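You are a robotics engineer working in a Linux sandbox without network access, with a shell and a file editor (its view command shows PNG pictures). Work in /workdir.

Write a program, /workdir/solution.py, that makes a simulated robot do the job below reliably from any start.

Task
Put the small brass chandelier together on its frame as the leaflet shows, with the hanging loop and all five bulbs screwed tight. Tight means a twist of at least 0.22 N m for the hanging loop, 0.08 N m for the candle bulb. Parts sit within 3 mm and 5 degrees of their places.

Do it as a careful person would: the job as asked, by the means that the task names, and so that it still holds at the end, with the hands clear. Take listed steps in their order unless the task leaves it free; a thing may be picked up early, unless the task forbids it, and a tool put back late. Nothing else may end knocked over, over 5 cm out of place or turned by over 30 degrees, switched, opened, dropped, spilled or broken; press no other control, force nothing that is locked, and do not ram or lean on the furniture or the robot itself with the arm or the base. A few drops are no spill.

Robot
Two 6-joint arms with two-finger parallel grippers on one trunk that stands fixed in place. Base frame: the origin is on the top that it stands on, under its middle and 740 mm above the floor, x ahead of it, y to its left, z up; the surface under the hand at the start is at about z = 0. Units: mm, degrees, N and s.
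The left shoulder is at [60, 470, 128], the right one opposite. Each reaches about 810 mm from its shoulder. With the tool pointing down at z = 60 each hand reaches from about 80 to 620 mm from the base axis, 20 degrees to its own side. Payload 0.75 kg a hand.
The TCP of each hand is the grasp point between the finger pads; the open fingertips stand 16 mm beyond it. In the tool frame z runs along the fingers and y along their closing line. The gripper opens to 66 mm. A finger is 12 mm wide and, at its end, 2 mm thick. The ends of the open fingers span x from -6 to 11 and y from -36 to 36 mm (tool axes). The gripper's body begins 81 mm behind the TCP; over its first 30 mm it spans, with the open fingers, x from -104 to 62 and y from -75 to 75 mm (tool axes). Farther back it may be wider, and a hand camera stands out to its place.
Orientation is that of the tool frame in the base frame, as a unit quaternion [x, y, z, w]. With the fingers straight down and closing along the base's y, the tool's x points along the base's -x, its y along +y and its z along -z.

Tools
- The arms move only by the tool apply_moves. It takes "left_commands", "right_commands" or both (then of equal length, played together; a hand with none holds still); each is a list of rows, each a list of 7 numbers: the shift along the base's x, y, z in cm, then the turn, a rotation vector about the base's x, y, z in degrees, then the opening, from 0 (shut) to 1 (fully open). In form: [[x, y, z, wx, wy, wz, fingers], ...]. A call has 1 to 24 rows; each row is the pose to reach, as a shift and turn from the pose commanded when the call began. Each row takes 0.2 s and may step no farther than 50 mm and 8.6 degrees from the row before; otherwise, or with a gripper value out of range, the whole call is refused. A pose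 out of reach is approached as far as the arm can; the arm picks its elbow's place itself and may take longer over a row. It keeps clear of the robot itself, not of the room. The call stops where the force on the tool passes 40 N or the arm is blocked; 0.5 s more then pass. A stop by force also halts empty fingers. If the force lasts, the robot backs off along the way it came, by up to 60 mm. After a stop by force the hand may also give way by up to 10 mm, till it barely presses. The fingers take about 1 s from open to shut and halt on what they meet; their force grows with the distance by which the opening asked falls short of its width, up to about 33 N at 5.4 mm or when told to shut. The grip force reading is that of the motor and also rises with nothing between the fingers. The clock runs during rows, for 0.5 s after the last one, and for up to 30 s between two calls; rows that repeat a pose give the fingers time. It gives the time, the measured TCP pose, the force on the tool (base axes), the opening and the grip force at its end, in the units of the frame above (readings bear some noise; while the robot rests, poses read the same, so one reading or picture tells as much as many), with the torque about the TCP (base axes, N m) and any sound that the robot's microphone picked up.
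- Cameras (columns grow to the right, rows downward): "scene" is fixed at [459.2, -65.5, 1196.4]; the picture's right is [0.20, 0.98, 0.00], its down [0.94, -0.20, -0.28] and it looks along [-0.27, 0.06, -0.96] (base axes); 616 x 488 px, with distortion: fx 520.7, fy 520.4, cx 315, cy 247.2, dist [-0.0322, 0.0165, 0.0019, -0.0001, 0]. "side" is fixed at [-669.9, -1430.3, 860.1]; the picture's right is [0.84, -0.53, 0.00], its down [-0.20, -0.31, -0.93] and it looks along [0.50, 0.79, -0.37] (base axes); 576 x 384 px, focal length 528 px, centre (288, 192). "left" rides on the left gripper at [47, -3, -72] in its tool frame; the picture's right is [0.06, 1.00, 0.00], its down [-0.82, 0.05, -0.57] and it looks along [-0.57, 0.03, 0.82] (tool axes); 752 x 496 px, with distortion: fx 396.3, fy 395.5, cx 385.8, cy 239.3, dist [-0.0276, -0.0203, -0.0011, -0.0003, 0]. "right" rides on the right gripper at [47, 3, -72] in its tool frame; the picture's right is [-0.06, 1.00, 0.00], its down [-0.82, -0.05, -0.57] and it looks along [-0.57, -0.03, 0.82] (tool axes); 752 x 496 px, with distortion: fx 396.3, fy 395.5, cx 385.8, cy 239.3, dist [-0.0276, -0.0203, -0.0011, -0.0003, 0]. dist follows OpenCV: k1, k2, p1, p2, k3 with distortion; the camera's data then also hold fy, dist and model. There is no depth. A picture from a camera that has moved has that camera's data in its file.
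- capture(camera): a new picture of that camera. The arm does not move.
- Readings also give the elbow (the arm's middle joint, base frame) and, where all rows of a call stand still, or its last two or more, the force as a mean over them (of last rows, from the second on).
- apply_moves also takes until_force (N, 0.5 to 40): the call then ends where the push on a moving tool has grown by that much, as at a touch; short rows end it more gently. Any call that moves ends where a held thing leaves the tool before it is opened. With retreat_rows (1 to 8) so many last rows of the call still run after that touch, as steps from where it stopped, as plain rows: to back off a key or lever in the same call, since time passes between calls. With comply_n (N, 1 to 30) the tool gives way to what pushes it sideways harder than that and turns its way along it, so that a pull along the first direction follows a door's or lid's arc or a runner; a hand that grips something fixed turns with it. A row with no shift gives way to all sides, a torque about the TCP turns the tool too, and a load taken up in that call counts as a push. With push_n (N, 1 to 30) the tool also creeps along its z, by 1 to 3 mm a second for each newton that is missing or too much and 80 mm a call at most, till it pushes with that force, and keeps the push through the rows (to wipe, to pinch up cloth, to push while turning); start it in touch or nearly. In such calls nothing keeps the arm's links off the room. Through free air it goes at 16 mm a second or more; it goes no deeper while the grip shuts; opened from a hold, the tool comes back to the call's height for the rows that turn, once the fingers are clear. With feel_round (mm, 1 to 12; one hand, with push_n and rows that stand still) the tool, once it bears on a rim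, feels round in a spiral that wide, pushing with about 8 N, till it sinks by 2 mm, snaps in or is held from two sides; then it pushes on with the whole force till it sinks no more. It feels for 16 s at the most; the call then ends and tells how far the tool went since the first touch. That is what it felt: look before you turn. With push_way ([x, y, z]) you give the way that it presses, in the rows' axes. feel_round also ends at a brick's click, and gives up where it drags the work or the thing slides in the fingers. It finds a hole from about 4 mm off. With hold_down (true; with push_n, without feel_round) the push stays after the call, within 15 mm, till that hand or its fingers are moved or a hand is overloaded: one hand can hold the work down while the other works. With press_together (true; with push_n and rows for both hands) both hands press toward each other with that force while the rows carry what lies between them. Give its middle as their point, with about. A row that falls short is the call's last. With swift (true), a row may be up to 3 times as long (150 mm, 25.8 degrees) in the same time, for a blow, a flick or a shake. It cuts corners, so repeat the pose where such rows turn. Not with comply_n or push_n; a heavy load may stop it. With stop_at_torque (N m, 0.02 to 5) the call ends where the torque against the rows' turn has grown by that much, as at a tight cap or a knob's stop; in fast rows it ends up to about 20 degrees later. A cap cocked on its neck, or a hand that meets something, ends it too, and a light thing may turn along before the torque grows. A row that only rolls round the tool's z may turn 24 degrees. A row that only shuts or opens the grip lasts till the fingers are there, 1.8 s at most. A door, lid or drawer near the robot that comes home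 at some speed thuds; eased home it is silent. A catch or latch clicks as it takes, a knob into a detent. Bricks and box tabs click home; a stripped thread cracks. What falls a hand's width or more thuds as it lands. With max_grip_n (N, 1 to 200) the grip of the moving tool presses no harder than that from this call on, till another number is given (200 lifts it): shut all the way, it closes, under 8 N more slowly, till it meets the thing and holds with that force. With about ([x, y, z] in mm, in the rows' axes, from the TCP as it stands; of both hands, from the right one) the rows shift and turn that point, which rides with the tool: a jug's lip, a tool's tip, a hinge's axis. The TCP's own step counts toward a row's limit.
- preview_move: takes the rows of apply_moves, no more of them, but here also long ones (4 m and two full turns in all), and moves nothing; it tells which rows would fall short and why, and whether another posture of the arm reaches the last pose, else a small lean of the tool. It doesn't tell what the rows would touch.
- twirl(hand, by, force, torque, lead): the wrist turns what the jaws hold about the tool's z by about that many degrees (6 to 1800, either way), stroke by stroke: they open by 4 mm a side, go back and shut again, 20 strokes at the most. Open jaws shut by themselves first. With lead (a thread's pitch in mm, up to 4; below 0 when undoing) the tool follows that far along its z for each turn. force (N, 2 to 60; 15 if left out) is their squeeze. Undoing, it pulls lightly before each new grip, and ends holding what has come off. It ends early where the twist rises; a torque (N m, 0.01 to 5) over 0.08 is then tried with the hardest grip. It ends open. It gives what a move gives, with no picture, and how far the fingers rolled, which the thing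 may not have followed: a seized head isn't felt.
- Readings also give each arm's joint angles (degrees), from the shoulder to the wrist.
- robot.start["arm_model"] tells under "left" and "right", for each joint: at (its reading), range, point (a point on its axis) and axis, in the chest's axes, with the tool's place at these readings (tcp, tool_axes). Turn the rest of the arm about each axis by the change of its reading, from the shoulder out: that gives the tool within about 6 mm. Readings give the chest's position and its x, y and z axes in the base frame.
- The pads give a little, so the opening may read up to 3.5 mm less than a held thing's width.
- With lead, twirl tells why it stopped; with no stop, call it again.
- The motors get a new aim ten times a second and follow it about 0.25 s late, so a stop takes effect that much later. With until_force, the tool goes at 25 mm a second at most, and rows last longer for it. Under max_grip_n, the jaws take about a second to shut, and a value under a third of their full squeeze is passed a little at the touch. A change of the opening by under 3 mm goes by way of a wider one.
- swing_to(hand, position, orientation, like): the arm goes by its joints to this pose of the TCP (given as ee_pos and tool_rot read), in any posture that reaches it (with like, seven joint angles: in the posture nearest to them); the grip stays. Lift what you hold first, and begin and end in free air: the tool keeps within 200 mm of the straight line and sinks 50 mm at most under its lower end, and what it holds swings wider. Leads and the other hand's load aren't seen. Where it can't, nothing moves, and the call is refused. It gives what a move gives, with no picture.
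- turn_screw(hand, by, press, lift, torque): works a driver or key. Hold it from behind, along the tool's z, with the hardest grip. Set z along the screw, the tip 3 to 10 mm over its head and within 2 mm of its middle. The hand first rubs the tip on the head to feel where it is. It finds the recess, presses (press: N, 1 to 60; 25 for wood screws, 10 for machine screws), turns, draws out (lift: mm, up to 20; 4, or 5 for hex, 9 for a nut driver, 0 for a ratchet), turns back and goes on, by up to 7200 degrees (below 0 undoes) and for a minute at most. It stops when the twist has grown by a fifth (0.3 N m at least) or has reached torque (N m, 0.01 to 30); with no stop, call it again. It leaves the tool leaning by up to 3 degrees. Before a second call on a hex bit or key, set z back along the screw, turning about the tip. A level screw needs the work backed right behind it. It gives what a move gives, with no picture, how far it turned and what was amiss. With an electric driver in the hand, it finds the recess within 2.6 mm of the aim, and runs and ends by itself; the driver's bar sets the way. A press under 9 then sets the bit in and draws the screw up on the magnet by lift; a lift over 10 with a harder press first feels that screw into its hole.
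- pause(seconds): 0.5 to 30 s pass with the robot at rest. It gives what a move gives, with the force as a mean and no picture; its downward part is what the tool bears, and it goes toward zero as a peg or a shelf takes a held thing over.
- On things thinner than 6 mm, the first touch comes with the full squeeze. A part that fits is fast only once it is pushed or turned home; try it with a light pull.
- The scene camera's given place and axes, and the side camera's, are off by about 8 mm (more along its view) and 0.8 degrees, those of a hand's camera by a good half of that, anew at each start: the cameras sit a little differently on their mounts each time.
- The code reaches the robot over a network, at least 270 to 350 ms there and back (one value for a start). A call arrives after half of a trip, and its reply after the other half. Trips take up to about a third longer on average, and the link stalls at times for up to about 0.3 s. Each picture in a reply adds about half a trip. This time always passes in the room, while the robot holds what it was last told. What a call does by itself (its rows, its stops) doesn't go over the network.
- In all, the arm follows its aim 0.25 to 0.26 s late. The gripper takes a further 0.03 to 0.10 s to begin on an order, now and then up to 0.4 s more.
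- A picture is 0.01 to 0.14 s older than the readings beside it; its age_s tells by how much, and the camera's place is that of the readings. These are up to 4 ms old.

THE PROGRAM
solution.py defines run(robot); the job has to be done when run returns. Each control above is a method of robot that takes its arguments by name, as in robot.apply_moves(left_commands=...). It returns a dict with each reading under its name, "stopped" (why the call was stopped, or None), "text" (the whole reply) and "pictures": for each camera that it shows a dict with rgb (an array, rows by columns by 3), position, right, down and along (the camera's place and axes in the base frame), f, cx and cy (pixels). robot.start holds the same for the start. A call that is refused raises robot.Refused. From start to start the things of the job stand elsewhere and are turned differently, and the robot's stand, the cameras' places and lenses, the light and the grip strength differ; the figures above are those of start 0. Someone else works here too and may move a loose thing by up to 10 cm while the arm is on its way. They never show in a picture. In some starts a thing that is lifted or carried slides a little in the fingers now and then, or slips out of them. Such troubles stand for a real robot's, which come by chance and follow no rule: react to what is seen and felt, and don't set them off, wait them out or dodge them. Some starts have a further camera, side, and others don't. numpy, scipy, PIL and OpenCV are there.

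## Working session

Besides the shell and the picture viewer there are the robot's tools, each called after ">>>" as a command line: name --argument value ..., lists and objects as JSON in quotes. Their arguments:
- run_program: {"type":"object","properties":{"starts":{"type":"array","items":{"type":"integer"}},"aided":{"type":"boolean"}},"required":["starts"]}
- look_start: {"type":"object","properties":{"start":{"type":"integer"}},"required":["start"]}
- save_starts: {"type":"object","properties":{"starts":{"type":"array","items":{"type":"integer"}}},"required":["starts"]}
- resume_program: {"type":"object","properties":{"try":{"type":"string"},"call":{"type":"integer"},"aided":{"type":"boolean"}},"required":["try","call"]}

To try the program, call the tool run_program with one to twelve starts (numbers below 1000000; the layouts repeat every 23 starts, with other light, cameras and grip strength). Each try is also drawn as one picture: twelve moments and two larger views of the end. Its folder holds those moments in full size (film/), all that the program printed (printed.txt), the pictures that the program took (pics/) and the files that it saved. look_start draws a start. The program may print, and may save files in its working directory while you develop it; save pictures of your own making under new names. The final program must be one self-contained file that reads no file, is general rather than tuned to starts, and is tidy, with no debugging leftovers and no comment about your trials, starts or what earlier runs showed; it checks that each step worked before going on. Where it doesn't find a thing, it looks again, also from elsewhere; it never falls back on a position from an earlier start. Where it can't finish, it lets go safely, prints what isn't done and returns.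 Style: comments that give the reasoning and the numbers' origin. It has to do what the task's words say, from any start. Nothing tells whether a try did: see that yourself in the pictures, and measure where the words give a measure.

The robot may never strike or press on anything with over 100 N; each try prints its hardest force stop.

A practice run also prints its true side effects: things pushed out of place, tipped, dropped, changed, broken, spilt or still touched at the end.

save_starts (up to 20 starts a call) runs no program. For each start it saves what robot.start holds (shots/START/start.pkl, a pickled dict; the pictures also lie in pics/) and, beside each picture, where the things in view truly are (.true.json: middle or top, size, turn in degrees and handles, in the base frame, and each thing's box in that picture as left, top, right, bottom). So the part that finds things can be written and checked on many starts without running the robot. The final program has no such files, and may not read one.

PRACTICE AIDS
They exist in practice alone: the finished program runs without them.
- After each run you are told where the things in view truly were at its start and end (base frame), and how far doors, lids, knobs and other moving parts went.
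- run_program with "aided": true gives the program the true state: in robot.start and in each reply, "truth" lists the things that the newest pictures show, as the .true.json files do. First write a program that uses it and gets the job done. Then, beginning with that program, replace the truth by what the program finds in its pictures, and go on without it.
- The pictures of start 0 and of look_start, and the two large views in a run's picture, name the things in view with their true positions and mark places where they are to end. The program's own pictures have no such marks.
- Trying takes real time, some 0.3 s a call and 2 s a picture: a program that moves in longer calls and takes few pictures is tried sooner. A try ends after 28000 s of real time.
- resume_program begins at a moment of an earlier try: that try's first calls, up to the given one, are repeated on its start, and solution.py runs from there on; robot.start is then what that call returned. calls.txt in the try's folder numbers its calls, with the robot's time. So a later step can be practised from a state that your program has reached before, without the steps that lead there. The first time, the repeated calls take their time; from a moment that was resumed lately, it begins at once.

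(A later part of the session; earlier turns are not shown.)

```bash
cd /workdir; cat src/60_plan.py src/70_site.py
```

```text
# ---------------------------------------------------------------- planning
# The arm is a set of balls (x, y, z, radius), the room a cloud of points on all surfaces.

def row(start, end, count, radius):
    return np.c_[np.linspace(start, end, count), np.full(count, radius)]


# One finger (y outward from its pad) tapers from 10 x 2 mm at its end to 60 x 22 mm at its root.
FINGER_BALLS = np.vstack([row([x0, y, z], [x1, y, z], n, r) for z, x0, x1, y, n, r in (
    (14, -1, 6, 1.5, 3, 2), (8, -3, 7, 2.5, 3, 3), (0, -5, 7, 4, 3, 4), (-10, -9, 9, 6, 3, 5.5),
    (-22, -13, 10, 9, 3, 7.5), (-36, -17, 13, 12, 3, 10), (-52, -22, 17, 15, 3, 12), (-68, -14, 10, 15, 2, 13))])
BODY_BALLS = np.vstack([
    row([-18, -62, -94], [-18, 62, -94], 6, 21), row([14, -62, -94], [14, 62, -94], 6, 21),  # the fingers' rail
    row([-90, -15, -116], [-90, 15, -116], 2, 27), row([-62, -15, -122], [-62, 15, -122], 2, 27),  # bracket
    row([-5, 0, -125], [0, 0, -200], 4, 38), [[50, 0, -80, 15], [36, 0, -95, 15]]])  # motors, camera
FOREARM_BALLS = row([0, 0, -300], [0, 0, -35], 8, 38)
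UPPER_ARM_BALLS = row([-60, 0, -230], [-45, 0, 0], 7, 38)
# The robot's own fixed parts: the foot of an arm, and the mast, which leans away from the work.
ARM_FOOT = Lathe([(0, 0), (105, 0), (105, 8), (70, 10), (70, 80), (55, 85), (55, 165), (0, 165)])
MAST = Lathe([(0, 0), (54, 0), (54, 50), (42, 55), (35, 120), (10, 200), (10, 600), (0, 600)])
ROBOT_FIXED = np.vstack([MAST.skin[::3], *[ARM_FOOT.skin[::4] + SHOULDER[hand] * [1, 1, 0] for hand in HANDS]])
# The robot refuses to take a hand nearer to an arm's foot than about this (mapped with preview_move).
FOOT_GUARD = Lathe([(0, 0), (117, 0), (117, 85), (66, 87), (66, 200), (0, 200)])
GUARDS = np.vstack([FOOT_GUARD.skin[::3] + SHOULDER[hand] * [1, 1, 0] for hand in HANDS])
# The arms stay near the table: there is a wall behind it and other work to its left.
FAR_BOUND, LEFT_BOUND, RIGHT_BOUND = 680.0, 700.0, -850.0


def reachable(q):
    return ((q > JOINT_LOW) & (q < JOINT_HIGH)).all(-1)


def arm_balls(arm, q, width):
    """Middles and radii of the balls of hand, forearm and upper arm, at joint angles q (n, 6)."""
    T = links(arm.hand, q, arm.error)
    finger = FINGER_BALLS + [0, width / 2, 0, 0]
    hand = np.vstack([finger, finger * [1, -1, 1, 1], BODY_BALLS])
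    return [(put(U, balls[:, :3]), balls[:, 3]) for U, balls in ((T[5], hand), (T[2], FOREARM_BALLS),
                                                                 (T[1], UPPER_ARM_BALLS))]


class Room:
    """What an arm has to keep clear of. floor: the height below which anything may be."""

    def __init__(self, arm, other_balls, clouds, floor):
        self.arm, self.floor = arm, floor
        shell = unit(grid(*[(-1, 0, 1)] * 3))
        for middles, radii in other_balls:
            clouds = [*clouds, (middles[0, :, None] + (radii[:, None, None] + 15) * shell).reshape(-1, 3)]
        self.tree = cKDTree(np.vstack([*clouds, ROBOT_FIXED, GUARDS]), compact_nodes=False)

    def gap(self, middles, radii, limit):
        """Least gap between the room and each set of balls, up to limit."""
        x, y, z = np.moveaxis(middles, -1, 0)
        gaps = np.minimum(np.min([FAR_BOUND - x, LEFT_BOUND - y, y - RIGHT_BOUND, z - self.floor], 0) - radii, limit).min(1)
        for k in (radii < 14, radii >= 14):
            if k.any():
                far = self.tree.query(middles[:, k], distance_upper_bound=limit + radii[k].max())[0]
                gaps = np.minimum(gaps, (far - radii[k]).min(1))
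        return gaps

    def clearance(self, q, width, load=None, limit=25):
        """Least gap at each of the joint angles q (n, 6), -99 out of reach. load: points that ride with the tool."""
        gaps = np.full(len(q), -99.0)
        ok = reachable(q)
        if ok.any():
            hand, forearm, upper = arm_balls(self.arm, q[ok], width)
            found = [self.gap(*hand, limit), self.gap(*forearm, limit)]
            # The hand against its own upper arm, and its bracket against its own forearm. The arm
            # knows itself well, so a fifth of the usual gap will do.
            for some, other, spare in ((slice(0, None, 3), upper, 0), (slice(-10, -6), forearm, 22)):
                apart = np.linalg.norm(hand[0][:, some, None] - other[0][:, None], axis=-1)
                found.append(5 * ((apart - hand[1][some, None] - other[1]).min((1, 2)) + spare))
            if load is not None:
                points = put(forward(self.arm.hand, q[ok], self.arm.error), load)
                found.append(self.gap(points, np.full(len(load), 2.0), limit))
            gaps[ok] = np.min(found, 0)
        return gaps

    def route(self, goal, width, load, rng, margin=20):
        """A joint path from where the arm is to the joint angles goal, by the shortest free chain of
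        waypoints that are strewn above both ends and toward the shoulder."""
        arm = self.arm
        ends = np.array([np.clip(arm.q, JOINT_LOW + 0.1, JOINT_HIGH - 0.1), goal])
        end_gaps = self.clearance(ends, width, load, margin + 2)
        end_places = forward(arm.hand, ends, arm.error)

        def free(a, b, margin):
            q = np.linspace(a, b, int(abs(b - a).max() / 1.5) + 2)
            places = forward(arm.hand, q, arm.error)[:, None, :3, 3]
            # Near its ends the path may be as tight as the ends are.
            need = (end_gaps - 2 + 0.2 * np.linalg.norm(places - end_places[:, :3, 3], axis=2)).min(1)
            return (self.clearance(q, width, load, margin) >= np.minimum(need, margin)).all()

        if free(*ends, margin):
            return [goal]
        for count, wide, margin in ((60, 1, margin), (150, 2, margin), (250, 2, margin / 2)):
            T = end_places[rng.integers(2, size=count)]
            steps = rng.normal(size=(count, 6)) * rng.random((count, 1)) * [60, 60, 0, 4, 4, 30] * wide
            steps[:, :2] += (SHOULDER[arm.hand] - T[:, :3, 3])[:, :2] * 0.6 * rng.random((count, 1)) ** 2
            steps[:, 2] = rng.uniform(0, 260, count)
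            q = arm.joints_for(np.array([moved(U, step) for U, step in zip(T, steps)]))
            q = np.clip(q, JOINT_LOW + 1, JOINT_HIGH - 1)
            nodes = np.vstack([ends, q[self.clearance(q, width, load, margin) >= min(margin, end_gaps.min())]])
            cost = np.linalg.norm((nodes[:, None] - nodes) * [2, 2, 2, 1, 1, 0.5], axis=2) + 10
            tried = set()
            for _ in range(4 * count):
                before = dijkstra(cost, indices=1, return_predecessors=True)[1]
                if before[0] < 0:
                    break
                chain = [0]
                while chain[-1] != 1:
                    chain.append(before[chain[-1]])
                for i, j in zip(chain, chain[1:]):
                    if (i, j) not in tried and not free(nodes[i], nodes[j], margin):
                        cost[i, j] = cost[j, i] = 0
                        break
                    tried.add((i, j))
                else:
                    return list(nodes[chain[1:]])
        raise Trouble(f"the {arm.hand} arm finds no free way")


def hand_pose(yaw, pitch):
    """The tool pointing down, then tipped forward by pitch toward the compass direction yaw.
    Its camera is then behind and under it."""
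    return spin(2, yaw) @ spin(1, 180 - np.asarray(pitch))


# ------------------------------------------------------------ the workplace

class Thing:
    def __init__(self, kind, T):
        self.kind, self.shape, self.T = kind, SHAPES[kind], T
        self.place = None  # the place on the frame that it is on
        self.how = self.grip = self.in_hand = self.spare_spot = None  # set while it is held


class Site:
    """What is known of the workplace, and the ways of looking at it and moving about in it."""

    def __init__(self, robot):
        self.robot = robot
        self.rng = np.random.default_rng(0)
        self.left, self.right = self.arms = [Arm(robot, hand) for hand in HANDS]
        self.frame = self.first_frame = None
        self.frame_fixed = False
        self.sightings = []
        self.things = []
        self.floor = 0.0

    # -- moving

    def other(self, arm):
        return self.right if arm is self.left else self.left

    def parked(self, arm):
        """Joint angles that take the arm up and aside, out of the way of the other one."""
        side = np.sign(SHOULDER[arm.hand][1])
        return inverse(arm.hand, pose([230, 400 * side, 340]) @ hand_pose(-20 * side, 25))

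    def room(self, arm, without=None, other_q=None):
        """The arm's surroundings but for one thing, with the other arm parked or at other_q."""
        clouds = [put(thing.T, thing.shape.skin) for thing in self.things if thing not in (arm.held, without)]
        if self.frame is not None:
            clouds.append(put(self.frame, FRAME.skin))
        other = self.other(arm)
        other_q = self.parked(other) if other_q is None else other_q
        return Room(arm, arm_balls(other, other_q[None], other.width), clouds, self.floor)

    def load(self, arm):
        return None if arm.held is None else put(arm.held.in_hand, arm.held.shape.skin[::12])

    def margin(self, arm):
        """The gap kept in free moves; wide while the arm's errors are little known."""
        return 20 if sum(picture.arm is arm for picture, _, _ in self.sightings) > 2 else 35

    def travel(self, arm, q):
        """Takes the arm through free air to the joint angles q."""
        for _ in range(3):
            room = self.room(arm, other_q=self.other(arm).q)
            way = room.route(q, arm.width, self.load(arm), self.rng, self.margin(arm))
            stopped = arm.follow(way, speed=10 if arm.wary else 40)
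            arm.wary = np.linalg.norm(arm.tool[:3, 3] - forward(arm.hand, q, arm.error)[:3, 3]) > 12
            if not arm.wary:
                return
            if stopped and stopped != "out of reach":
                raise Trouble(f"the {arm.hand} arm was stopped: {stopped}")
        raise Trouble(f"the {arm.hand} arm does not get where it should")

    def park(self, arm):
        if abs(arm.q - self.parked(arm)).max() > 5:
            self.travel(arm, self.parked(arm))
        if arm.opening < 1 and not arm.held:
            arm.grip(FULL_WIDTH)

    def park_both(self):
        for arm in sorted(self.arms, key=lambda arm: -abs(arm.tool[1, 3])):
            self.park(arm)

    # -- finding the frame, and the arms' errors by it

    def overviews(self):
        """Pictures of the table's middle, as many as are asked for: by the fixed cameras, then by each hand."""
        self.park_both()
        for camera in [name for name in ("scene", "side") if name in self.robot.start["pictures"]]:
            picture = Picture(self.robot.capture(camera=camera)["pictures"][camera])
            picture.robot = self.body()
            yield picture
        for arm, side in zip(self.arms, (1, -1)):
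            self.travel(arm, arm.joints_for(pose([190, 150 * side, 360]) @ hand_pose(-50 * side, -5)))
            picture = arm.picture()
            picture.robot = self.body(arm)
            self.park(arm)
            yield picture

    def find_frame(self):
        """Tries the frame at every place within the arms' reach; it looks the same every 72 degrees.
        Returns the picture that shows it."""
        tile = poses(grid(span(48, 4), span(48, 4), [0], [0], [0], [0]))
        for picture in self.overviews():
            # A hand's camera is nearer and may be turned by some degrees, which shows as a lean of the frame.
            blur, lean, reaches = (1.2, 0.1, (4, 3, 3, 2)) if picture.arm is None else (2.5, 4, range(12, 1, -1))
            found = []
            for x, y, yaw in grid([200, 300, 400, 500], span(100, 100), span(32, 8)):
                T = pose([x, y, 0], [0, 0, yaw])
                score = match(picture, FRAME, T, tile @ T, blur)[0]
                found.append((score.max(), tile[score.argmax()] @ T))
            T = max(found, key=lambda pair: pair[0])[1]
            fit = Fit([picture], FRAME, T, T, [10, 10, 4 * lean, lean, lean, 5], reaches)
            note("overview", fit.T[:3, 3], between(np.eye(4), fit.T)[3:], fit.seen, fit.share)  #DBG
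            if fit.share > 0.55 and fit.hits > 80:
                self.frame = self.first_frame = pose([*fit.T[:2, 3], 0], [0, 0, between(np.eye(4), fit.T)[5]])
                return picture
        raise Trouble("the frame is not found")

    def blockers(self, but=None):
        return [(thing.shape, thing.T) for thing in self.things if thing is not but]

    def sight_frame(self, picture):
        """Measures the frame in a hand's picture and learns the arm's errors from that."""
        arm, T = picture.arm, self.frame
        known = sum(other.arm is arm for other, _, _ in self.sightings)
        others = self.blockers()
        if known < 5:
            # The camera may still be turned by some degrees from where it is thought to be.
            doubt = 7 if known == 0 else 4
            steps = grid([0], [0], span(12, 12), span(doubt, 0.6), span(doubt, 0.6), span(doubt, 2.3))
            tries = picture.T @ poses(steps) @ inv(picture.T) @ T
            T = tries[match(picture, FRAME, T, tries, 2.5, others)[0].argmax()]
        reaches = (10, 8, 6, 5, 4, 3, 3) if known < 5 else (6, 4, 3, 3)
        fit = Fit([picture], FRAME, T, picture.T, [15, 15, 15, 5, 5, 5], reaches, others, guess=self.frame)
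        if fit.hits < 120 or fit.share < 0.6:
            return False
        self.sightings.append((picture.bare(), inv(picture.T) @ fit.T, np.linalg.cholesky(fit.sureness).T))
        self.calibrate(arm)
        picture.T = arm.camera(picture, arm.error)
        return True

    def calibrate(self, arm):
        """The errors of the arm, and at first the frame's place, that best explain all sightings of the frame."""
        arms = [arm] if self.frame_fixed else self.arms

        def frame(x):
            return self.frame if self.frame_fixed else moved(self.first_frame, np.r_[x[-3:-1], 0, 0, 0, x[-1]])

        def misfit(x):
            errors = dict(zip(arms, x[:-3].reshape(-1, len(NO_ERROR))))
            out = [x / np.r_[np.tile(ERROR_SPREAD, len(arms)), 15, 15, 2]]
            for picture, seen, weight in self.sightings:
                if picture.arm in errors:
                    off = weight @ between(np.eye(4), inv(picture.arm.camera(picture, errors[picture.arm])) @ frame(x) @ inv(seen))
                    out.append(off / (1 + off @ off / 25) ** 0.25)  # a wrong sighting must not spoil the rest
            return np.concatenate(out)

        x = np.r_[np.concatenate([one.error for one in arms]), between(self.first_frame, self.frame)[[0, 1, 5]]]
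        x = least_squares(misfit, x, method="lm", max_nfev=8 * len(x)).x
        self.frame = frame(x)
        for one, error in zip(arms, x[:-3].reshape(-1, len(NO_ERROR))):
            one.error = error

    # -- looking

    def body(self, but=None):
        """The robot as sets of balls, but for the hand of one arm."""
        return [(ROBOT_FIXED, 10.0)] + [(middles[0], radii) for arm in self.arms
                                        for middles, radii in arm_balls(arm, arm.q[None], arm.width)[arm is but:]]

    def look(self, arm, picture=None):
        picture = picture or arm.picture()
        picture.robot = self.body(arm)
        picture.sighted = self.sight_frame(picture)
        return picture

    def outlooks(self, arm, points, count=1500):
        """Free poses of the arm: their joint angles, the camera's place, and which points it sees from there."""
        rng = self.rng
        T = hand_pose(rng.uniform(-180, 180, count), rng.uniform(-35, 35, count)) @ spin(0, rng.uniform(-20, 20, count))
        lens = arm.lens(arm.error)
        aim = points[rng.integers(len(points), size=count)] + rng.normal(size=(count, 3)) * [40, 40, 0]
        T[:, :3, 3] = aim - (T @ lens)[:, :3, 2] * rng.uniform(170, 450, (count, 1)) - (T @ lens)[:, :3, 3]
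        q = arm.joints_for(T)
        keep = (self.room(arm).clearance(q, arm.width, self.load(arm), 45) > self.margin(arm)) & (abs(T[:, 0, 3] - 330) < 230)
        cameras = T[keep] @ lens
        view = arm.view
        return q[keep], cameras[:, :3, 3], view.shows(put(view.T @ inv(cameras), points))

    def learn_arm(self, arm, count=5):
        """Looks at the frame from postures that differ as much as they can."""
        points = put(self.frame, FRAME.skin[::200])
        q, _, seen = self.outlooks(arm, points, 4000)
        q = q[seen.mean(1) > min(0.7, np.quantile(seen.mean(1), 0.8))]
        used, pictures = [arm.q], []
        for _ in range(2 * count):
            apart = np.linalg.norm((q[:, None] - used) * [1.5, 1.5, 1.5, 1, 1, 0.5], axis=2)
            used.append(q[(apart.min(1) - 0.4 * apart[:, -1]).argmax()])
            self.travel(arm, used[-1])
            pictures.append(self.look(arm))
            if sum(picture.sighted for picture in pictures) == count:
                return pictures
        raise Trouble(f"the {arm.hand} camera does not see the frame")
```

```bash
cd /workdir; cat src/75_search.py src/85_leaflet.py src/90_job.py
```

```text
# -------------------------------------------------------- finding the parts

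STOCK = {"bulb": 5, "column": 1, "crown": 1, "loop": 1, "sleeve": 5}
TALLEST = SHAPES["leaflet"].skin[:, 2].max()  # of all on the table
# Points over the part of the table that a hand can reach.
TABLE = grid(np.arange(0, 560, 50.0), span(500, 50), [25.0])
TABLE = TABLE[cKDTree(ROBOT_FIXED[:, :2]).query(TABLE[:, :2])[0] > 10]


def tipped(kind, tilts, yaws):
    """Poses in which the part rests on the table, tipped by these angles and with its middle over the origin."""
    shape, out = SHAPES[kind], []
    for T in spin(0, np.array(tilts, float)):
        x, y, _ = put(T, shape.middle[None])[0]
        out.extend(spin(2, yaws) @ pose([-x, -y, -put(T, shape.skin)[:, 2].min()]) @ T)
    return np.array(out)


HALF_TURN, FULL_TURN = np.arange(0, 180, 15.0), np.arange(0, 360, 15.0)
STANDING = {"bulb": pose([0, 0, 8])[None], "column": pose()[None], "crown": pose()[None],
            "loop": spin(2, HALF_TURN), "sleeve": pose()[None]}
# The tilts are those of the long sides of each part's convex outline.
LYING = {"bulb": tipped("bulb", [80], FULL_TURN), "column": tipped("column", [85, 101], FULL_TURN),
         "crown": np.r_[tipped("crown", [55], FULL_TURN), tipped("crown", [180], [0])],
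         "loop": tipped("loop", [101], FULL_TURN), "sleeve": tipped("sleeve", [90], HALF_TURN)}


def likely(pictures, shape, rests, points, step, count):
    """The poses near the points at which the edges in the pictures best follow the shape's outline,
    with their scores, best first. rests: the ways it may stand or lie; step: the search grid's."""
    shifts = grid(span(12 * step, step), span(12 * step, step), [0], [0], [0], [0])
    tile, found = poses(shifts), []
    for x, y in points[0, :2] + np.unique(np.round((points - points[0])[:, :2] / (25 * step)), axis=0) * 25 * step:
        near = [picture for picture in pictures if picture.shows(shifts[::4, :3] + [x, y, shape.middle[2]]).any()]
        for T in pose([x, y, 0]) @ rests if near else ():
            tries = tile @ T
            score, seen = np.sum([match(picture, shape, T, tries, 1 + step / 3) for picture in near], 0)
            score = score / (seen + 1)  # what few pictures show counts less
            for _ in range(3):
                k = score.argmax()
                found.append((score[k], tries[k]))
                score[np.linalg.norm(shifts - shifts[k], axis=1) < 8 * step] = 0
    best = []
    for score, T in sorted(found, key=lambda pair: -pair[0]):
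        if len(best) < count and all(np.linalg.norm((T - U)[:2, 3]) > 8 * step for _, U in best):
            best.append((score, T))
    return best


class Search(Site):
    def uncluttered(self, picture):
        """The picture without the robot, the frame and what is on it, and the leaflet."""
        out = picture.twin()
        out.blank_balls(put(self.frame, FRAME.skin[::3]), 4.0)
        for middles, radii in picture.robot:
            out.blank_balls(middles, radii)
        for thing in self.things:
            if thing.place or thing.kind == "leaflet":
                out.blank(put(thing.T, thing.shape.skin[::5]), 2)
        return out

    def look_over(self, arm, points, most):
        """Takes pictures till each of the points has been seen from three sides."""
        q, eyes, seen = self.outlooks(arm, points)
        sight = eyes[:, None] - points
        worth = seen * np.clip(1.6 - np.linalg.norm(sight, axis=2) / 450, 0, 1)
        need, pictures = np.full(len(points), 2.2), []
        while len(q) and len(pictures) < most and (need > 0).mean() > 0.1:
            gain = worth @ need.clip(0) ** 2
            k = (gain / (1 + np.linalg.norm(q - arm.q, axis=1) / 600)).argmax()
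            self.travel(arm, q[k])
            pictures.append(self.look(arm))
            shown = self.uncluttered(pictures[-1]).shows(points)
            need -= worth[k] * np.where(shown, 1, 0.3)
            # Looking again along nearly the same line tells little more.
            worth = worth * np.where(seen[k] & ((unit(sight) * unit(sight[k])).sum(2) > np.cos(np.radians(18))), 0.2, 1)
        return pictures

    def look_round(self, points, most):
        """Each hand looks over those of the points that lie on its side."""
        pictures = []
        self.park_both()
        for arm in self.arms:
            own = points[points[:, 1] * SHOULDER[arm.hand][1] >= 0]
            if len(own) > len(points) / 5:
                pictures += self.look_over(arm, own, most)
                self.park(arm)
        return pictures

    def find_leaflet(self, pictures=()):
        """It stands beyond the frame's middle, turned more or less to the robot."""
        shape, points = SHAPES["leaflet"], TABLE[(TABLE[:, 0] > 400) & (abs(TABLE[:, 1]) < 400)]
        for _ in range(3):
            if pictures:
                views = [self.uncluttered(picture) for picture in pictures]
                score, T = likely(views, shape, spin(2, span(48, 4) - 90), points + [50, 0, 0], 8, 1)[0]
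                # A printed line runs 6 mm inside each side, and a fit that starts near it may stay there.
                fit = max([Fit(pictures, shape, T @ pose([x, 0, 0]), T, [20, 20, 1, 0.3, 0.3, 4], (8, 8, 6, 6, 4, 4),
                               [(FRAME, self.frame)], guess=T) for x in (0, -8, 8)], key=lambda fit: fit.hits)
                note("leaflet", score, fit.T[:2, 3], np.degrees(np.arctan2(fit.T[1, 0], fit.T[0, 0])), fit.seen, fit.share)  #DBG
                if fit.share > 0.6 and fit.hits > 150:
                    self.things.append(Thing("leaflet", fit.T))
                    return self.things[-1]
            self.floor = TALLEST
            pictures = [*pictures, *self.look_round(points + [0, 0, 100], 3)]
            self.floor = 0.0
        raise Trouble("the leaflet is not found")

    def middle(self, thing):
        return put(thing.T, thing.shape.middle[None])[0]

    def missing(self):
        counts = {kind: count - sum(thing.kind == kind for thing in self.things) for kind, count in STOCK.items()}
        return {kind: count for kind, count in counts.items() if count > 0}

    def refit(self, pictures, thing):
        """Fits a thing that rests on the table; only one that lies may be tilted otherwise than thought."""
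        tilt = 0.3 if thing.T[2, 2] > 0.9 else 5
        return Fit(pictures, thing.shape, thing.T, pose(self.middle(thing)), [4, 4, 0.2 + tilt / 3, tilt, tilt, 15],
                   (5, 4, 3, 3, 3), [(FRAME, self.frame), *self.blockers(thing)])

    def seek(self, pictures, views, rests, points):
        """Adds those of the missing parts that rest near the points in one of these ways."""
        fits = []
        for kind in self.missing():
            shape = SHAPES[kind]
            for score, T in likely(views, shape, rests[kind], points, 3, STOCK[kind] + 3):
                if score > 0.15:
                    for score, T in likely(views, shape, rests[kind], put(T, shape.middle[None]), 1, 1):
                        fits.append((self.refit(pictures, Thing(kind, T)), kind, score))
        for fit, kind, score in sorted(fits, key=lambda found: -found[0].share):
            thing = Thing(kind, fit.T)
            apart = all(np.linalg.norm(self.middle(thing) - self.middle(other)) > 22 for other in self.things
                        if other.kind in STOCK)
            # Of a true part's outline over four fifths lie on edges, of a chance likeness under two thirds.
            if fit.share > 0.66 and fit.hits > 35 and score > 0.22 and apart and kind in self.missing():
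                note("found", kind, self.middle(thing), "up", thing.T[2, 2], "score", score, fit.seen, fit.share)  #DBG
                self.add(thing, views)
            elif apart and fit.share > 0.45:  #DBG
                note("  not", kind, self.middle(thing), "up", thing.T[2, 2], "score", score, fit.seen, fit.share)  #DBG

    def add(self, thing, views):
        self.things.append(thing)
        for view in views:
            view.blank(put(thing.T, thing.shape.skin[::5]), 0)

    def identify(self, pictures, points):
        """Forgets the loose things that the pictures no longer show, and seeks those that are missing."""
        views = [self.uncluttered(picture) for picture in pictures]
        for thing in [thing for thing in self.things if not thing.place and thing.kind != "leaflet"]:
            fit = self.refit(pictures, thing)
            if fit.seen > 60 and fit.share < 0.45:
                note("gone", thing.kind, thing.T[:3, 3], fit.seen, fit.share)  #DBG
                self.things.remove(thing)
        self.seek(pictures, views, STANDING, points)
        bulbs = [thing.T[:3, 3] for thing in self.things if thing.kind == "bulb" and not thing.place and thing.T[2, 2] > 0.9]
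        if bulbs and not any(thing.kind == "holder" for thing in self.things):
            for _, T in likely(views, SHAPES["holder"], spin(2, span(90, 3)), np.mean(bulbs, 0)[None], 3, 1):
                fit = self.refit(pictures, Thing("holder", T))
                note("holder", fit.T[:3, 3], fit.seen, fit.share)  #DBG
                if fit.share > 0.5:
                    self.add(Thing("holder", fit.T), views)
        self.seek(pictures, views, LYING, points)

    def survey(self, near=None):
        """Looks for all missing parts, first near a point if one is given, then everywhere and from new sides."""
        pictures = []
        for reach in (150, 300, np.inf, np.inf) if near is not None else (np.inf,) * 3:
            points = TABLE if near is None else TABLE[np.linalg.norm((TABLE - near)[:, :2], axis=1) < reach]
            self.park_both()
            self.floor = SHAPES["bulb"].skin[:, 2].max() + 10  # the tallest loose part, in its holder
            pictures = pictures[-14:] + self.look_round(points, 7)
            self.floor = 0.0
            for picture in pictures:
                picture.T = picture.arm.camera(picture, picture.arm.error)
            self.frame_fixed = True
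            self.identify(pictures, points)
            if not self.missing():
                return
        raise Stuck("not found: " + ", ".join(self.missing()))

    def begin(self):
        """Finds the frame, learns the arms' errors and finds all else on the table."""
        self.floor = TALLEST
        overview, pictures = self.find_frame(), []
        for arm in self.arms:
            pictures += self.learn_arm(arm)
            self.park(arm)
        for picture in pictures:
            picture.T = picture.arm.camera(picture, picture.arm.error)
        overview.T = self.frame @ inv(self.first_frame) @ overview.T
        note("frame", self.frame[:3, 3], [int(picture.sighted) for picture in pictures])  #DBG
        self.find_leaflet([overview, *pictures])
        self.survey()


# ------------------------------------------------- a leaflet that is in the way

BOARD = pose([0, -96, 2]) @ spin(0, -30)  # x along the leaflet's board, z up its slope
# Of the 5 cm and 30 degrees that the leaflet may end out of place, some is kept for it to slip in the fingers.
MOST_SHIFT, MOST_TURN = 36, 25


def leaflet_gap(T, points):
    """How far the points stay outside the leaflet at the pose(s) T, at the least."""
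    planes = SHAPES["leaflet"].pieces[0].planes
    return (put(inv(T), points) @ planes[:, :3].T + planes[:, 3]).max(-1).min(-1)


class Mover(Hands):
    def way_out(self, leaflet, home, work):
        """Poses that draw the leaflet out from under the frame along its length, turn it, and
        bring it back near home where it leaves most room for the work. Also the end that leads."""
        others = np.vstack([put(self.frame, FRAME.skin[::10])] + [put(T, shape.skin[::20]) for shape, T in self.blockers(leaflet)])
        steps = grid(span(MOST_SHIFT, 4), span(MOST_SHIFT, 4), [0], [0], [0], span(MOST_TURN, 2.5))
        goals = home @ poses(steps[np.linalg.norm(steps[:, :2], axis=1) <= MOST_SHIFT])
        goal = max(goals, key=lambda T: min(leaflet_gap(T, work) - 30, leaflet_gap(T, others), 10)
                   - 0.05 * np.linalg.norm(between(home, T)))
        end = -np.sign(put(inv(leaflet.T), self.frame[None, :3, 3])[0, 0])
        for out in range(0, 130, 10):
            first = leaflet.T @ pose([end * out, 0, 0])
            second = goal @ pose([end * max(0, end * (inv(goal) @ first)[0, 3]), 0, 0])
            way = np.array([moved(A, between(A, B) * k) for A, B in ((leaflet.T, first), (first, second), (second, goal))
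                            for k in np.linspace(0, 1, 9)[1:]])
            if leaflet_gap(way[7:], others).min() > min(12, leaflet_gap(goal, others) - 1):
                note("leaflet way", out, between(home, goal), leaflet_gap(goal, work), leaflet_gap(goal, others))  #DBG
                return way, end
        raise Trouble("the leaflet is in the way and can't be moved")

    def drag(self, leaflet, way, end):
        """Pinches the leaflet's board deeply at one end and slides it along the way."""
        grips = np.array([BOARD @ pose([end * 185, 0, height]) @ spin(1, -end * (90 + tilt)) @ spin(2, roll)
                          for height, tilt, roll in grid(np.arange(90, 280, 20), np.arange(0, 70, 10), [0, 180])])
        grips = grips[leaflet_gap(np.eye(4), put(grips, BODY_BALLS[:, :3])) > 32]
        chain = [leaflet.T @ grips @ pose([0, 0, -65]), *(np.array([leaflet.T, *way[3::4]])[:, None] @ grips),
                 way[-1] @ grips @ pose([0, 0, -65])]
        # The lower the grip, the less the leaflet tips.
        scores = np.array([rate(self.room(arm, leaflet), chain, FULL_WIDTH) - grips[:, 2, 3] / 30 for arm in self.arms])
        if scores.max() < -50:
            raise Trouble("neither hand finds a grip on the leaflet")
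        arm, grip = self.arms[scores.max(1).argmax()], grips[scores.max(0).argmax()]
        note("leaflet grip", arm.hand, grip[:3, 3], grip[:3, 2], grip[:3, 0], scores.max())  #DBG
        self.travel(arm, arm.joints_for(leaflet.T @ grip @ pose([0, 0, -65])))
        arm.follow(arm.straight(leaflet.T @ grip), speed=15)
        arm.settle(leaflet.T @ grip, 2)
        arm.shut(200)
        note(" shut", arm.width, between(leaflet.T @ grip, arm.tool))  #DBG
        if 0.5 < arm.width < 8:
            arm.follow(arm.joints_for(way @ grip), speed=10, touching=True, until_force=15)
            note(" dragged", arm.width, between(way[-1] @ grip, arm.tool), arm.force, arm.moment * 100)  #DBG
            arm.relax()
            leaflet.T = arm.tool @ inv(grip)
        arm.grip(FULL_WIDTH)
        arm.follow(arm.straight(arm.tool @ pose([0, 0, -65])), speed=15)
        self.park(arm)

    def make_room(self):
        """Moves the leaflet a little if it stands over a socket or too near one for the fingers."""
        leaflet = next(thing for thing in self.things if thing.kind == "leaflet")
        work = put(self.frame @ np.array(SOCKETS), grid([0], [0], np.arange(CUP_TOP, 260, 20))).reshape(-1, 3)
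        home = leaflet.T
        for _ in range(4):
            off = between(home, leaflet.T)
            note("leaflet off", off, leaflet_gap(leaflet.T, work))  #DBG
            if leaflet_gap(leaflet.T, work) > 22 and np.linalg.norm(off[:2]) < 44 and abs(off[5]) < 28:
                return
            self.drag(leaflet, *self.way_out(leaflet, home, work))
            self.things.remove(leaflet)
            leaflet = self.find_leaflet()
        raise Trouble("the leaflet stays in the way")


# ----------------------------------------------------------------- the job

class Job(Mover):
    def places(self):
        """The leaflet's steps in their order. Of like parts, the one for the farthest socket goes
        first, so that the hand need not reach over those that are in."""
        def on_stem(name, kind, seat, rest):
            return Place(name, kind, self.frame @ pose([0, 0, seat]), STEM_TOP, rest)

        crown = HUB_TOP + SHAPES["column"].skin[:, 2].max()
        loop = crown + SHAPES["crown"].skin[:, 2].max()
        # The loop's thread takes hold 1 mm down the stem. A bulb sinks 6 mm and is then turned 7.5 mm deeper.
        places = [on_stem("column", "column", HUB_TOP, HUB_TOP), on_stem("crown", "crown", crown, crown),
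                  on_stem("hanging loop", "loop", loop, STEM_TOP - 1)]
        for kind, seat, rest in (("sleeve", CUP_TOP, CUP_TOP), ("bulb", SOCKET_TOP - 13.5, SOCKET_TOP - 6)):
            side = np.mean([thing.T[1, 3] for thing in self.things if thing.kind == kind])
            shoulder = SHOULDER["left" if side > 0 else "right"]
            sockets = sorted(self.frame @ np.array(SOCKETS), key=lambda T: -np.linalg.norm(T[:3, 3] - shoulder))
            places += [Place(f"{kind} {k + 1}", kind, T @ pose([0, 0, seat]), SOCKET_TOP, rest) for k, T in enumerate(sockets)]
        return places

    def inspect(self, place, thing):
        """Looks at the place from several sides, and tells whether the part is on it, at whatever height."""
        self.park_both()
        points = put(place.seat, thing.shape.skin[::40])
        arm = min(self.arms, key=lambda arm: np.linalg.norm(SHOULDER[arm.hand] - points[0]))
        pictures, others = self.look_over(arm, points, 4), [(FRAME, self.frame), *self.blockers(thing)]
        fits = []
        for turn in spin(2, HALF_TURN if thing.kind == "loop" else [0]):
            tries = np.array([place.at(z) @ turn for z in np.arange(place.seat[2, 3], place.mouth + 1, 0.5)])
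            score = sum(match(picture, thing.shape, tries[0], tries, 1.5, others)[0] for picture in pictures)
            T = tries[np.argmax(score)]
            fits.append(Fit(pictures, thing.shape, T, T, [1, 1, 2, 3, 3, 8], (5, 4, 3, 3), others))
        fit = max(fits, key=lambda fit: fit.share)
        note(" inspect", between(place.seat, fit.T), len(pictures), fit.seen, fit.share)  #DBG
        if fit.share > 0.6:
            thing.T = fit.T
        return fit.share > 0.6

    def is_home(self, place, thing):
        """Within the task's 3 mm and 5 degrees, less what the measure may be off."""
        return abs(thing.T[2, 3] - place.seat[2, 3]) < 2 and angle_between(thing.T[:3, 2], UP) < 4

    def shift_part(self, place):
        """Sets a part that no hand can bring straight to its place down elsewhere, and looks where it has come to rest."""
        way, goal = self.choose_shift(place)
        arm, thing = way[:2]
        self.pick(place, *way)
        thing.spare_spot = goal
        self.set_down(arm)
        if 0.9 < goal[2, 2] < 0.99:
            thing.T = pose([*goal[:2, 3], 0]) @ spin(2, np.degrees(np.arctan2(goal[1, 0], goal[0, 0])))
        if not self.spot(arm, thing):
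            raise Lost(thing)

    def try_step(self, place):
        arm = None
        if self.missing():
            self.survey()
        if place.thing is None:
            way = self.choose_grip(place)
            if way is None:
                self.shift_part(place)
                raise Trouble(f"the {place.kind} had to be set down elsewhere first")
            arm = way[0]
            self.pick(place, *way)
            self.put_on(arm, place)
        thing, threaded = place.thing, place.kind in THREADS
        if threaded:
            arm = self.screw(place)
        if not (arm and self.spot(arm, thing) and self.is_home(place, thing)):
            if not self.inspect(place, thing):
                raise Lost(thing)
            if thing.T[2, 3] > place.rest + (-1.5 if threaded else 2):
                thing.place = place.thing = None  # to be taken off and put on anew
            if place.thing is None or not self.is_home(place, thing) or (threaded and not arm):
                raise Trouble(f"the {thing.kind} is not home, or not tight")
        note("DONE", place.name, between(place.seat, thing.T))  #DBG
        thing.T = place.seat @ spin(2, between(place.seat, thing.T)[5])
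        place.done = True

    def find_again(self, place, thing):
        """A part that has left the fingers over the frame may have dropped onto its place."""
        thing.place = place.thing = None
        last = thing.T[:3, 3]
        thing.T = place.at(place.mouth)  # the hand keeps clear of it there
        if last[2] > CUP_TOP - 20 and self.inspect(place, thing):
            if thing.T[2, 3] < place.rest + 2 and angle_between(thing.T[:3, 2], UP) < 4:
                thing.place, place.thing = place, thing
        else:
            self.things.remove(thing)
            self.survey(last)

    def free_hands(self):
        for arm in self.arms:
            if arm.held:
                self.set_down(arm)

    def do_step(self, place):
        lost = None
        for _ in range(10):
            try:
                self.free_hands()
                if lost:
                    thing, lost = lost, None
                    self.find_again(place, thing)
                return self.try_step(place)
            except Stuck:
                raise
            except Trouble as trouble:
                print(f"{place.name}: {trouble}")
                lost = trouble.thing if isinstance(trouble, Lost) else lost
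        raise Trouble(f"the {place.name} could not be fitted")


def run(robot):
    job, places = Job(robot), []
    try:
        job.begin()
        places = job.places()
        job.make_room()
        for place in places:
            job.do_step(place)
        print("The chandelier is put together.")
    except Trouble as trouble:
        print(f"Stopped: {trouble}. Not done:", ", ".join(place.name for place in places if not place.done) or "all")
    try:
        job.free_hands()
        job.park_both()
    except Trouble as trouble:
        print(f"The hands could not be taken away: {trouble}")
```

```bash
cd /workdir; sed -n 1,250p src/80_hands.py
```

```text
# ---------------------------------------------------------- handling a part

YAWS = np.arange(-180, 180, 7.5)
# How a part is gripped: at which height over its foot, how far along the fingers, how wide it is
# there, with what force, the hand's best pitch, and the yaws and pitches to choose from. At 45
# degrees the hand's camera looks level and sees the part's foot well; from higher up it sees a
# part's rim as an ellipse, which tells its tilt. The loop is held by the flat sides of its ring. As the
# fingers meet at their ends first, they reach through to its far side, above its foot; they hide
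# the foot if the pitch is under 30 degrees.
Grip = namedtuple("Grip", "height depth width force pitch yaws pitches")
PITCHES = span(65, 5.0)
GRIPS = {"column": Grip(28, 6, 45, 200, 45, YAWS, PITCHES), "crown": Grip(18, 6, 51, 200, 35, YAWS, PITCHES),
         "loop": Grip(42.5, -10, 6.6, 200, 45, (-180, 0), PITCHES[PITCHES >= 30]),
         "sleeve": Grip(40, 6, 24, 20, 30, YAWS, PITCHES), "bulb": Grip(46, 6, 34, 15, 20, YAWS, PITCHES)}
# A loop that lies is taken by its foot, at such pitches that the fingers pass the ring. Across its
# ring it swings easily, so that grip serves only to set it down elsewhere.
BY_RING = Grip(34, 1, 36, 200, 45, (-90, 90), PITCHES[PITCHES >= 0])
BY_FOOT = Grip(8, 8, 23, 200, 70, (-90, 90), np.array([65.0, 70, 75, 80, 90, 100, 110, 120]))
# A crown that lies on its head has its rim 5 mm over the table, so only the fingers' ends can take it.
BY_RIM = GRIPS["crown"]._replace(height=14.5)
# How a part is screwed: the thread's lead, the hand's pitches to choose from, the grip, the twist
# that counts as tight, and the opening on the way back. The twist is twice the one asked for,
# since the joints' friction shows in its reading; the grip lets the fingers slip soon beyond it.
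Thread = namedtuple("Thread", "lead pitches force twist opening")
THREADS = {"loop": Thread(1.5, (45, 50, 55), 26, 0.45, 66), "bulb": Thread(2.54, (0, 10, 20, 30, 45), 25, 0.25, 56)}
FIRST_TURN, LAST_TURN = 60, 15  # to start a thread, and to try whether it is tight
# With the play of the part and of the pads, a part that is on reads up to 5 mm off its place's axis.
# One that has gone down beside its stem or socket pushes the hand farther aside.
MOST_OFF = 6.5


class Place:
    """Where a part goes: its pose when it is home, and the heights of its foot when it meets the
    stem or socket and when it will sink no farther without being turned."""

    def __init__(self, name, kind, seat, mouth, rest):
        self.name, self.kind, self.seat, self.mouth, self.rest = name, kind, seat, mouth, rest
        self.thing, self.done, self.tried = None, False, []

    def at(self, z):
        return raised(self.seat, z - self.seat[2, 3])


def grip_on(how, yaw, pitch, shallower=0):
    """The tool's pose in the frame of the part that it grips."""
    return pose([0, 0, how.height]) @ hand_pose(yaw, pitch) @ pose([-1, 0, -how.depth - shallower])


def open_for(width):
    return min(FULL_WIDTH, max(width, 24) + 22)


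def raised(T, height):
    return pose([0, 0, height]) @ T


def drawn_back(tool, share=1.0):
    """The tool on its way from a grip: back along the fingers, and a little up."""
    return raised(tool, 15 * share) @ pose([0, 0, -55 * share])


def rate(room, tools, width):
    """How good each chain of tool poses (a list of arrays of poses) is: clear of things and of the
    joints' ends. Below 0 it can't be done."""
    q = room.arm.joints_for(np.stack(tools, -3))
    slack = np.minimum(q - JOINT_LOW, JOINT_HIGH - q).min((-1, -2))
    ok = (slack > 1) & (abs(np.diff(q, axis=-2)).max((-1, -2)) < 70)
    gap = np.full(ok.shape, -99.0)
    gap[ok] = room.clearance(q[ok].reshape(-1, 6), width, limit=14).reshape(-1, len(tools)).min(1)
    return np.where(gap > 2, gap + 0.3 * np.minimum(slack, 25), -99)


def rate_pick(room, tools, how):
    """The same for reaching in to these grips and lifting, or the other way round."""
    way = [drawn_back(tools), drawn_back(tools, 0.5), tools, raised(tools, 25), raised(tools, 50)]
    return rate(room, way, open_for(how.width))


class Fitting:
    """The part that an arm holds, near its place. Heights are those of the part's foot."""

    def __init__(self, arm, place, yaw):
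        self.arm, self.place, self.yaw = arm, place, yaw
        self.error = np.eye(4)  # of the arm at this very place, as the shift that the frame seems to have

    def tool(self, z, turn=0):
        return self.error @ self.place.at(z) @ spin(2, self.yaw - turn) @ inv(self.arm.held.in_hand)

    def foot(self):
        """How far the part is off its place's axis, and its height."""
        x, y, z = (inv(self.error @ self.place.at(0)) @ self.arm.tool @ self.arm.held.in_hand)[:3, 3]
        return np.hypot(x, y), z

    def height(self):
        return self.foot()[1]

    def tell(self, tag):  #DBG
        F = inv(self.error @ self.place.at(self.place.mouth)) @ self.arm.tool @ self.arm.held.in_hand; note("  ", tag, F[:3, 3], "tilt", F[:2, 2] * 57.3, "F", self.arm.force, "w", self.arm.width)  #DBG

    def go(self, z, turn=0, speed=5, touching=True):
        self.arm.follow(self.arm.straight(self.tool(z, turn)), speed, touching)

    def hover(self):
        """Centres the part over the mouth, and tells whether that has worked. Friction makes the
        hand miss its height by up to 7 mm; a part that touches already is not drawn off again."""
        arm, mouth = self.arm, self.place.mouth
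        self.go(mouth + 8, speed=10, touching=False)
        for _ in range(6):
            off, z = self.foot()
            upright = np.linalg.norm(between(arm.tool, self.tool(z))[3:]) < 1
            if (off < 0.8 and upright) or (off < 2.5 and z < mouth + 0.5):
                break
            arm.follow([arm.joints_for(self.tool(np.clip(z, mouth + 6, mouth + 9)))])
        self.tell("over")  #DBG
        return self.foot()[0] < 3

    def lower(self):
        """Lowers the part till it rests, and tells whether it has gone on."""
        place = self.place
        self.go(place.mouth - 8)
        self.tell("down")  #DBG
        if self.height() > place.mouth - 3:
            self.arm.feel_round()
            self.tell("felt")  #DBG
        if place.kind in THREADS:
            return self.foot()[0] < MOST_OFF and self.start_thread()
        if self.height() < place.mouth - 3:
            self.go(place.rest - 4, speed=10)
            self.tell("home")  #DBG
        # If it binds this far down, it slides home once it is let go.
        return self.foot()[0] < MOST_OFF and self.height() < place.rest + 15

    def start_thread(self):
        """Turned a little under light pressure, a part that has taken the thread resists a pull.
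        The pull grows till it reads more than the joints' friction does."""
        arm, rest = self.arm, self.place.rest
        self.go(rest - 5)
        arm.follow(arm.joints_for(self.tool(rest - 5, np.linspace(0, FIRST_TURN, 15))), touching=True)
        low = self.height()
        self.tell("turned")  #DBG
        for pull in (10, 14, 18, 22) if low > rest - 7 else ():
            self.go(low + pull, FIRST_TURN)
            self.tell("pulled")  #DBG
            if self.height() > low + 4:
                break
            if arm.force[2] < -4:
                return True
        return False

    def comes_off(self):
        """Lifts the part for another try. One that stays down has caught its thread after all."""
        for z in (12, 22):
            self.go(self.place.mouth + z, speed=10)
        self.tell("lifted")  #DBG
        return self.height() > self.place.mouth + 6 or self.place.kind not in THREADS


class Hands(Search):
    """Picking a part up, putting it on and screwing it down."""

    # -- choosing a grip

    def rate_place(self, arm, place, in_hand, width):
        """Rates, for each of YAWS, putting on a part that is held so (in_hand may be an array of poses)."""
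        def tool(z, turn=0):
            return place.at(z) @ spin(2, YAWS - turn) @ inv(in_hand)[..., None, :, :]

        turns = np.linspace(0, FIRST_TURN, 4) if place.kind in THREADS else [0]
        chain = [tool(place.mouth + 25), tool(place.mouth), *[tool(place.rest, turn) for turn in turns]]
        chain += [drawn_back(chain[-1], 0.5), drawn_back(chain[-1])]
        return rate(self.room(arm), chain, open_for(width))

    def loose(self, kind):
        """The loose parts of a kind, each with its pose and the way to grip it."""
        for thing in [thing for thing in self.things if thing.kind == kind and not thing.place]:
            lies, on_head = thing.T[2, 2] < 0.9, thing.T[2, 2] < -0.9
            yield thing, thing.T, BY_FOOT if lies and kind == "loop" else BY_RIM if on_head and kind == "crown" else GRIPS[kind]
            if lies and kind == "sleeve":  # it goes on either way up
                yield thing, thing.T @ pose(thing.shape.middle) @ spin(0, 180) @ pose(-thing.shape.middle), GRIPS[kind]

    def rate_grips(self, arm, place, thing, T, how, pitches):
        """Grips on a part at the pose T and their scores, by depth, pitch and yaw. A shallow grip is
        less firm, but keeps the fingertips off the table beside a part that lies, and off the arm's foot."""
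        grips = np.array([grip_on(how, how.yaws, pitches[:, None], shallower) for shallower in (0, 5)])
        score = rate_pick(self.room(arm, thing), T @ grips, how) - np.array([0, 5])[:, None, None]
        for failed in place.tried:  # within some 25 degrees of a grip that came to nothing
            score -= 20 * (np.linalg.norm((T @ grips - failed)[..., :3, :] * [100, 100, 100, 1], axis=(-1, -2)) < 60)
        return grips, score

    def choose_grip(self, place):
        """The arm, part, its pose and the grip with which it is best both picked up and put in this place."""
        best = (-50, None)
        for arm in self.arms:
            placings = {}
            for thing, T, how in self.loose(place.kind):
                if how.width not in placings:
                    placing = self.rate_place(arm, place, inv(grip_on(how, 0, how.pitches)), how.width).max(1)
                    placings[how.width] = placing - 0.15 * abs(how.pitches - how.pitch)
                placing = placings[how.width]
                if placing.max() > -50:
                    grips, score = self.rate_grips(arm, place, thing, T, how, how.pitches[placing > -50])
                    score = score + placing[placing > -50, None]
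                    if score.max() > best[0]:
                        best = score.max(), (arm, thing, T, how, grips.reshape(-1, 4, 4)[score.argmax()])
        if best[1]: note("GRIP", place.name, best[1][0].hand, best[1][2][:3, 3], "up", best[1][2][2, 2], "pitch", angle_between(best[1][4][:3, 2], -UP) * -np.sign(best[1][4][2, 0]), "depth", put(inv(best[1][4]), np.array([[0, 0, best[1][3].height]]))[0, 2], "score", best[0])  #DBG
        return best[1]

    def free_spots(self, arm, thing):
        """Three places, well apart, with most room for a part where the arm reaches best."""
        spots = grid(np.arange(60, 440, 30.0), span(420, 30), [thing.shape.size])
        spots = spots[abs(np.linalg.norm((spots - SHOULDER[arm.hand])[:, :2], axis=1) - 310) < 60]
        space = self.room(arm).tree.query(spots)[0]
        for _ in range(3):
            spot = spots[space.argmax()]
            space = np.minimum(space, np.linalg.norm(spots - spot, axis=1))
            yield spot * [1, 1, 0]

    def choose_shift(self, place):
        """The same as choose_grip, and a pose to set the part down in where there is room: as upright
        as the hand can turn it, and across the arm's line. Tipped by 20 degrees, the loop and the
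        crown right themselves; a crown that lies on its head is first put on its side."""
        best = (-50, None, None)
        for arm in self.arms:
            ways = list(self.loose(place.kind))
            for thing, T, how in ways + [(thing, T, BY_RING) for thing, T, how in ways if how is GRIPS["loop"]]:
                pitches = np.r_[-how.pitches, how.pitches] if place.kind == "loop" else span(180, 10.0)
                grips, score = self.rate_grips(arm, place, thing, T, how, pitches)
                order = np.argsort(-score.ravel())[:(score > -50).sum()]
                order = order[::len(order) // 80 + 1]
                grips, score = grips.reshape(-1, 4, 4)[order], score.ravel()[order]
                tilts = {"bulb": [], "loop": [0, 20, -20], "crown": [0, 20, 55, 75, 87]}.get(place.kind, [0])
                rests = np.array([*spin(2, FULL_TURN) @ pose(-self.middle(thing) * [1, 1, 0]) @ T,
                                  *tipped(place.kind, tilts, FULL_TURN)])
                for spot in self.free_spots(arm, thing) if len(grips) else ():
                    goals, across = pose(spot) @ rests, unit(np.cross(SHOULDER[arm.hand] - spot, UP))
                    upright = goals[:, 2, 2]
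                    merit = 60 * (1 + upright * abs(upright)) + 15 * abs(goals[:, :3, 2] @ across)
                    if place.kind == "loop":  # the wrist reaches its ring best if that stands across, too
                        merit += 20 * abs(goals[:, :3, 0] @ across) * upright
                    total = score + rate_pick(self.room(arm, thing), goals[:, None] @ grips, how)
                    total = np.where(total > -50, total + merit[:, None], -99)
                    i, j = np.unravel_index(total.argmax(), total.shape)
                    if total[i, j] > best[0]:
                        best = total[i, j], (arm, thing, T, how, grips[j]), goals[i]
        if best[1] is None:
            raise Stuck(f"neither hand finds a grip on the {place.kind}")
        note("SHIFT", best[1][0].hand, best[1][2][:3, 3], "up", best[1][2][2, 2], "pitch", angle_between(best[1][4][:3, 2], -UP) * -np.sign(best[1][4][2, 0]), "to", best[2][:3, 3], best[2][:3, 2], best[0])  #DBG
        return best[1:]
```

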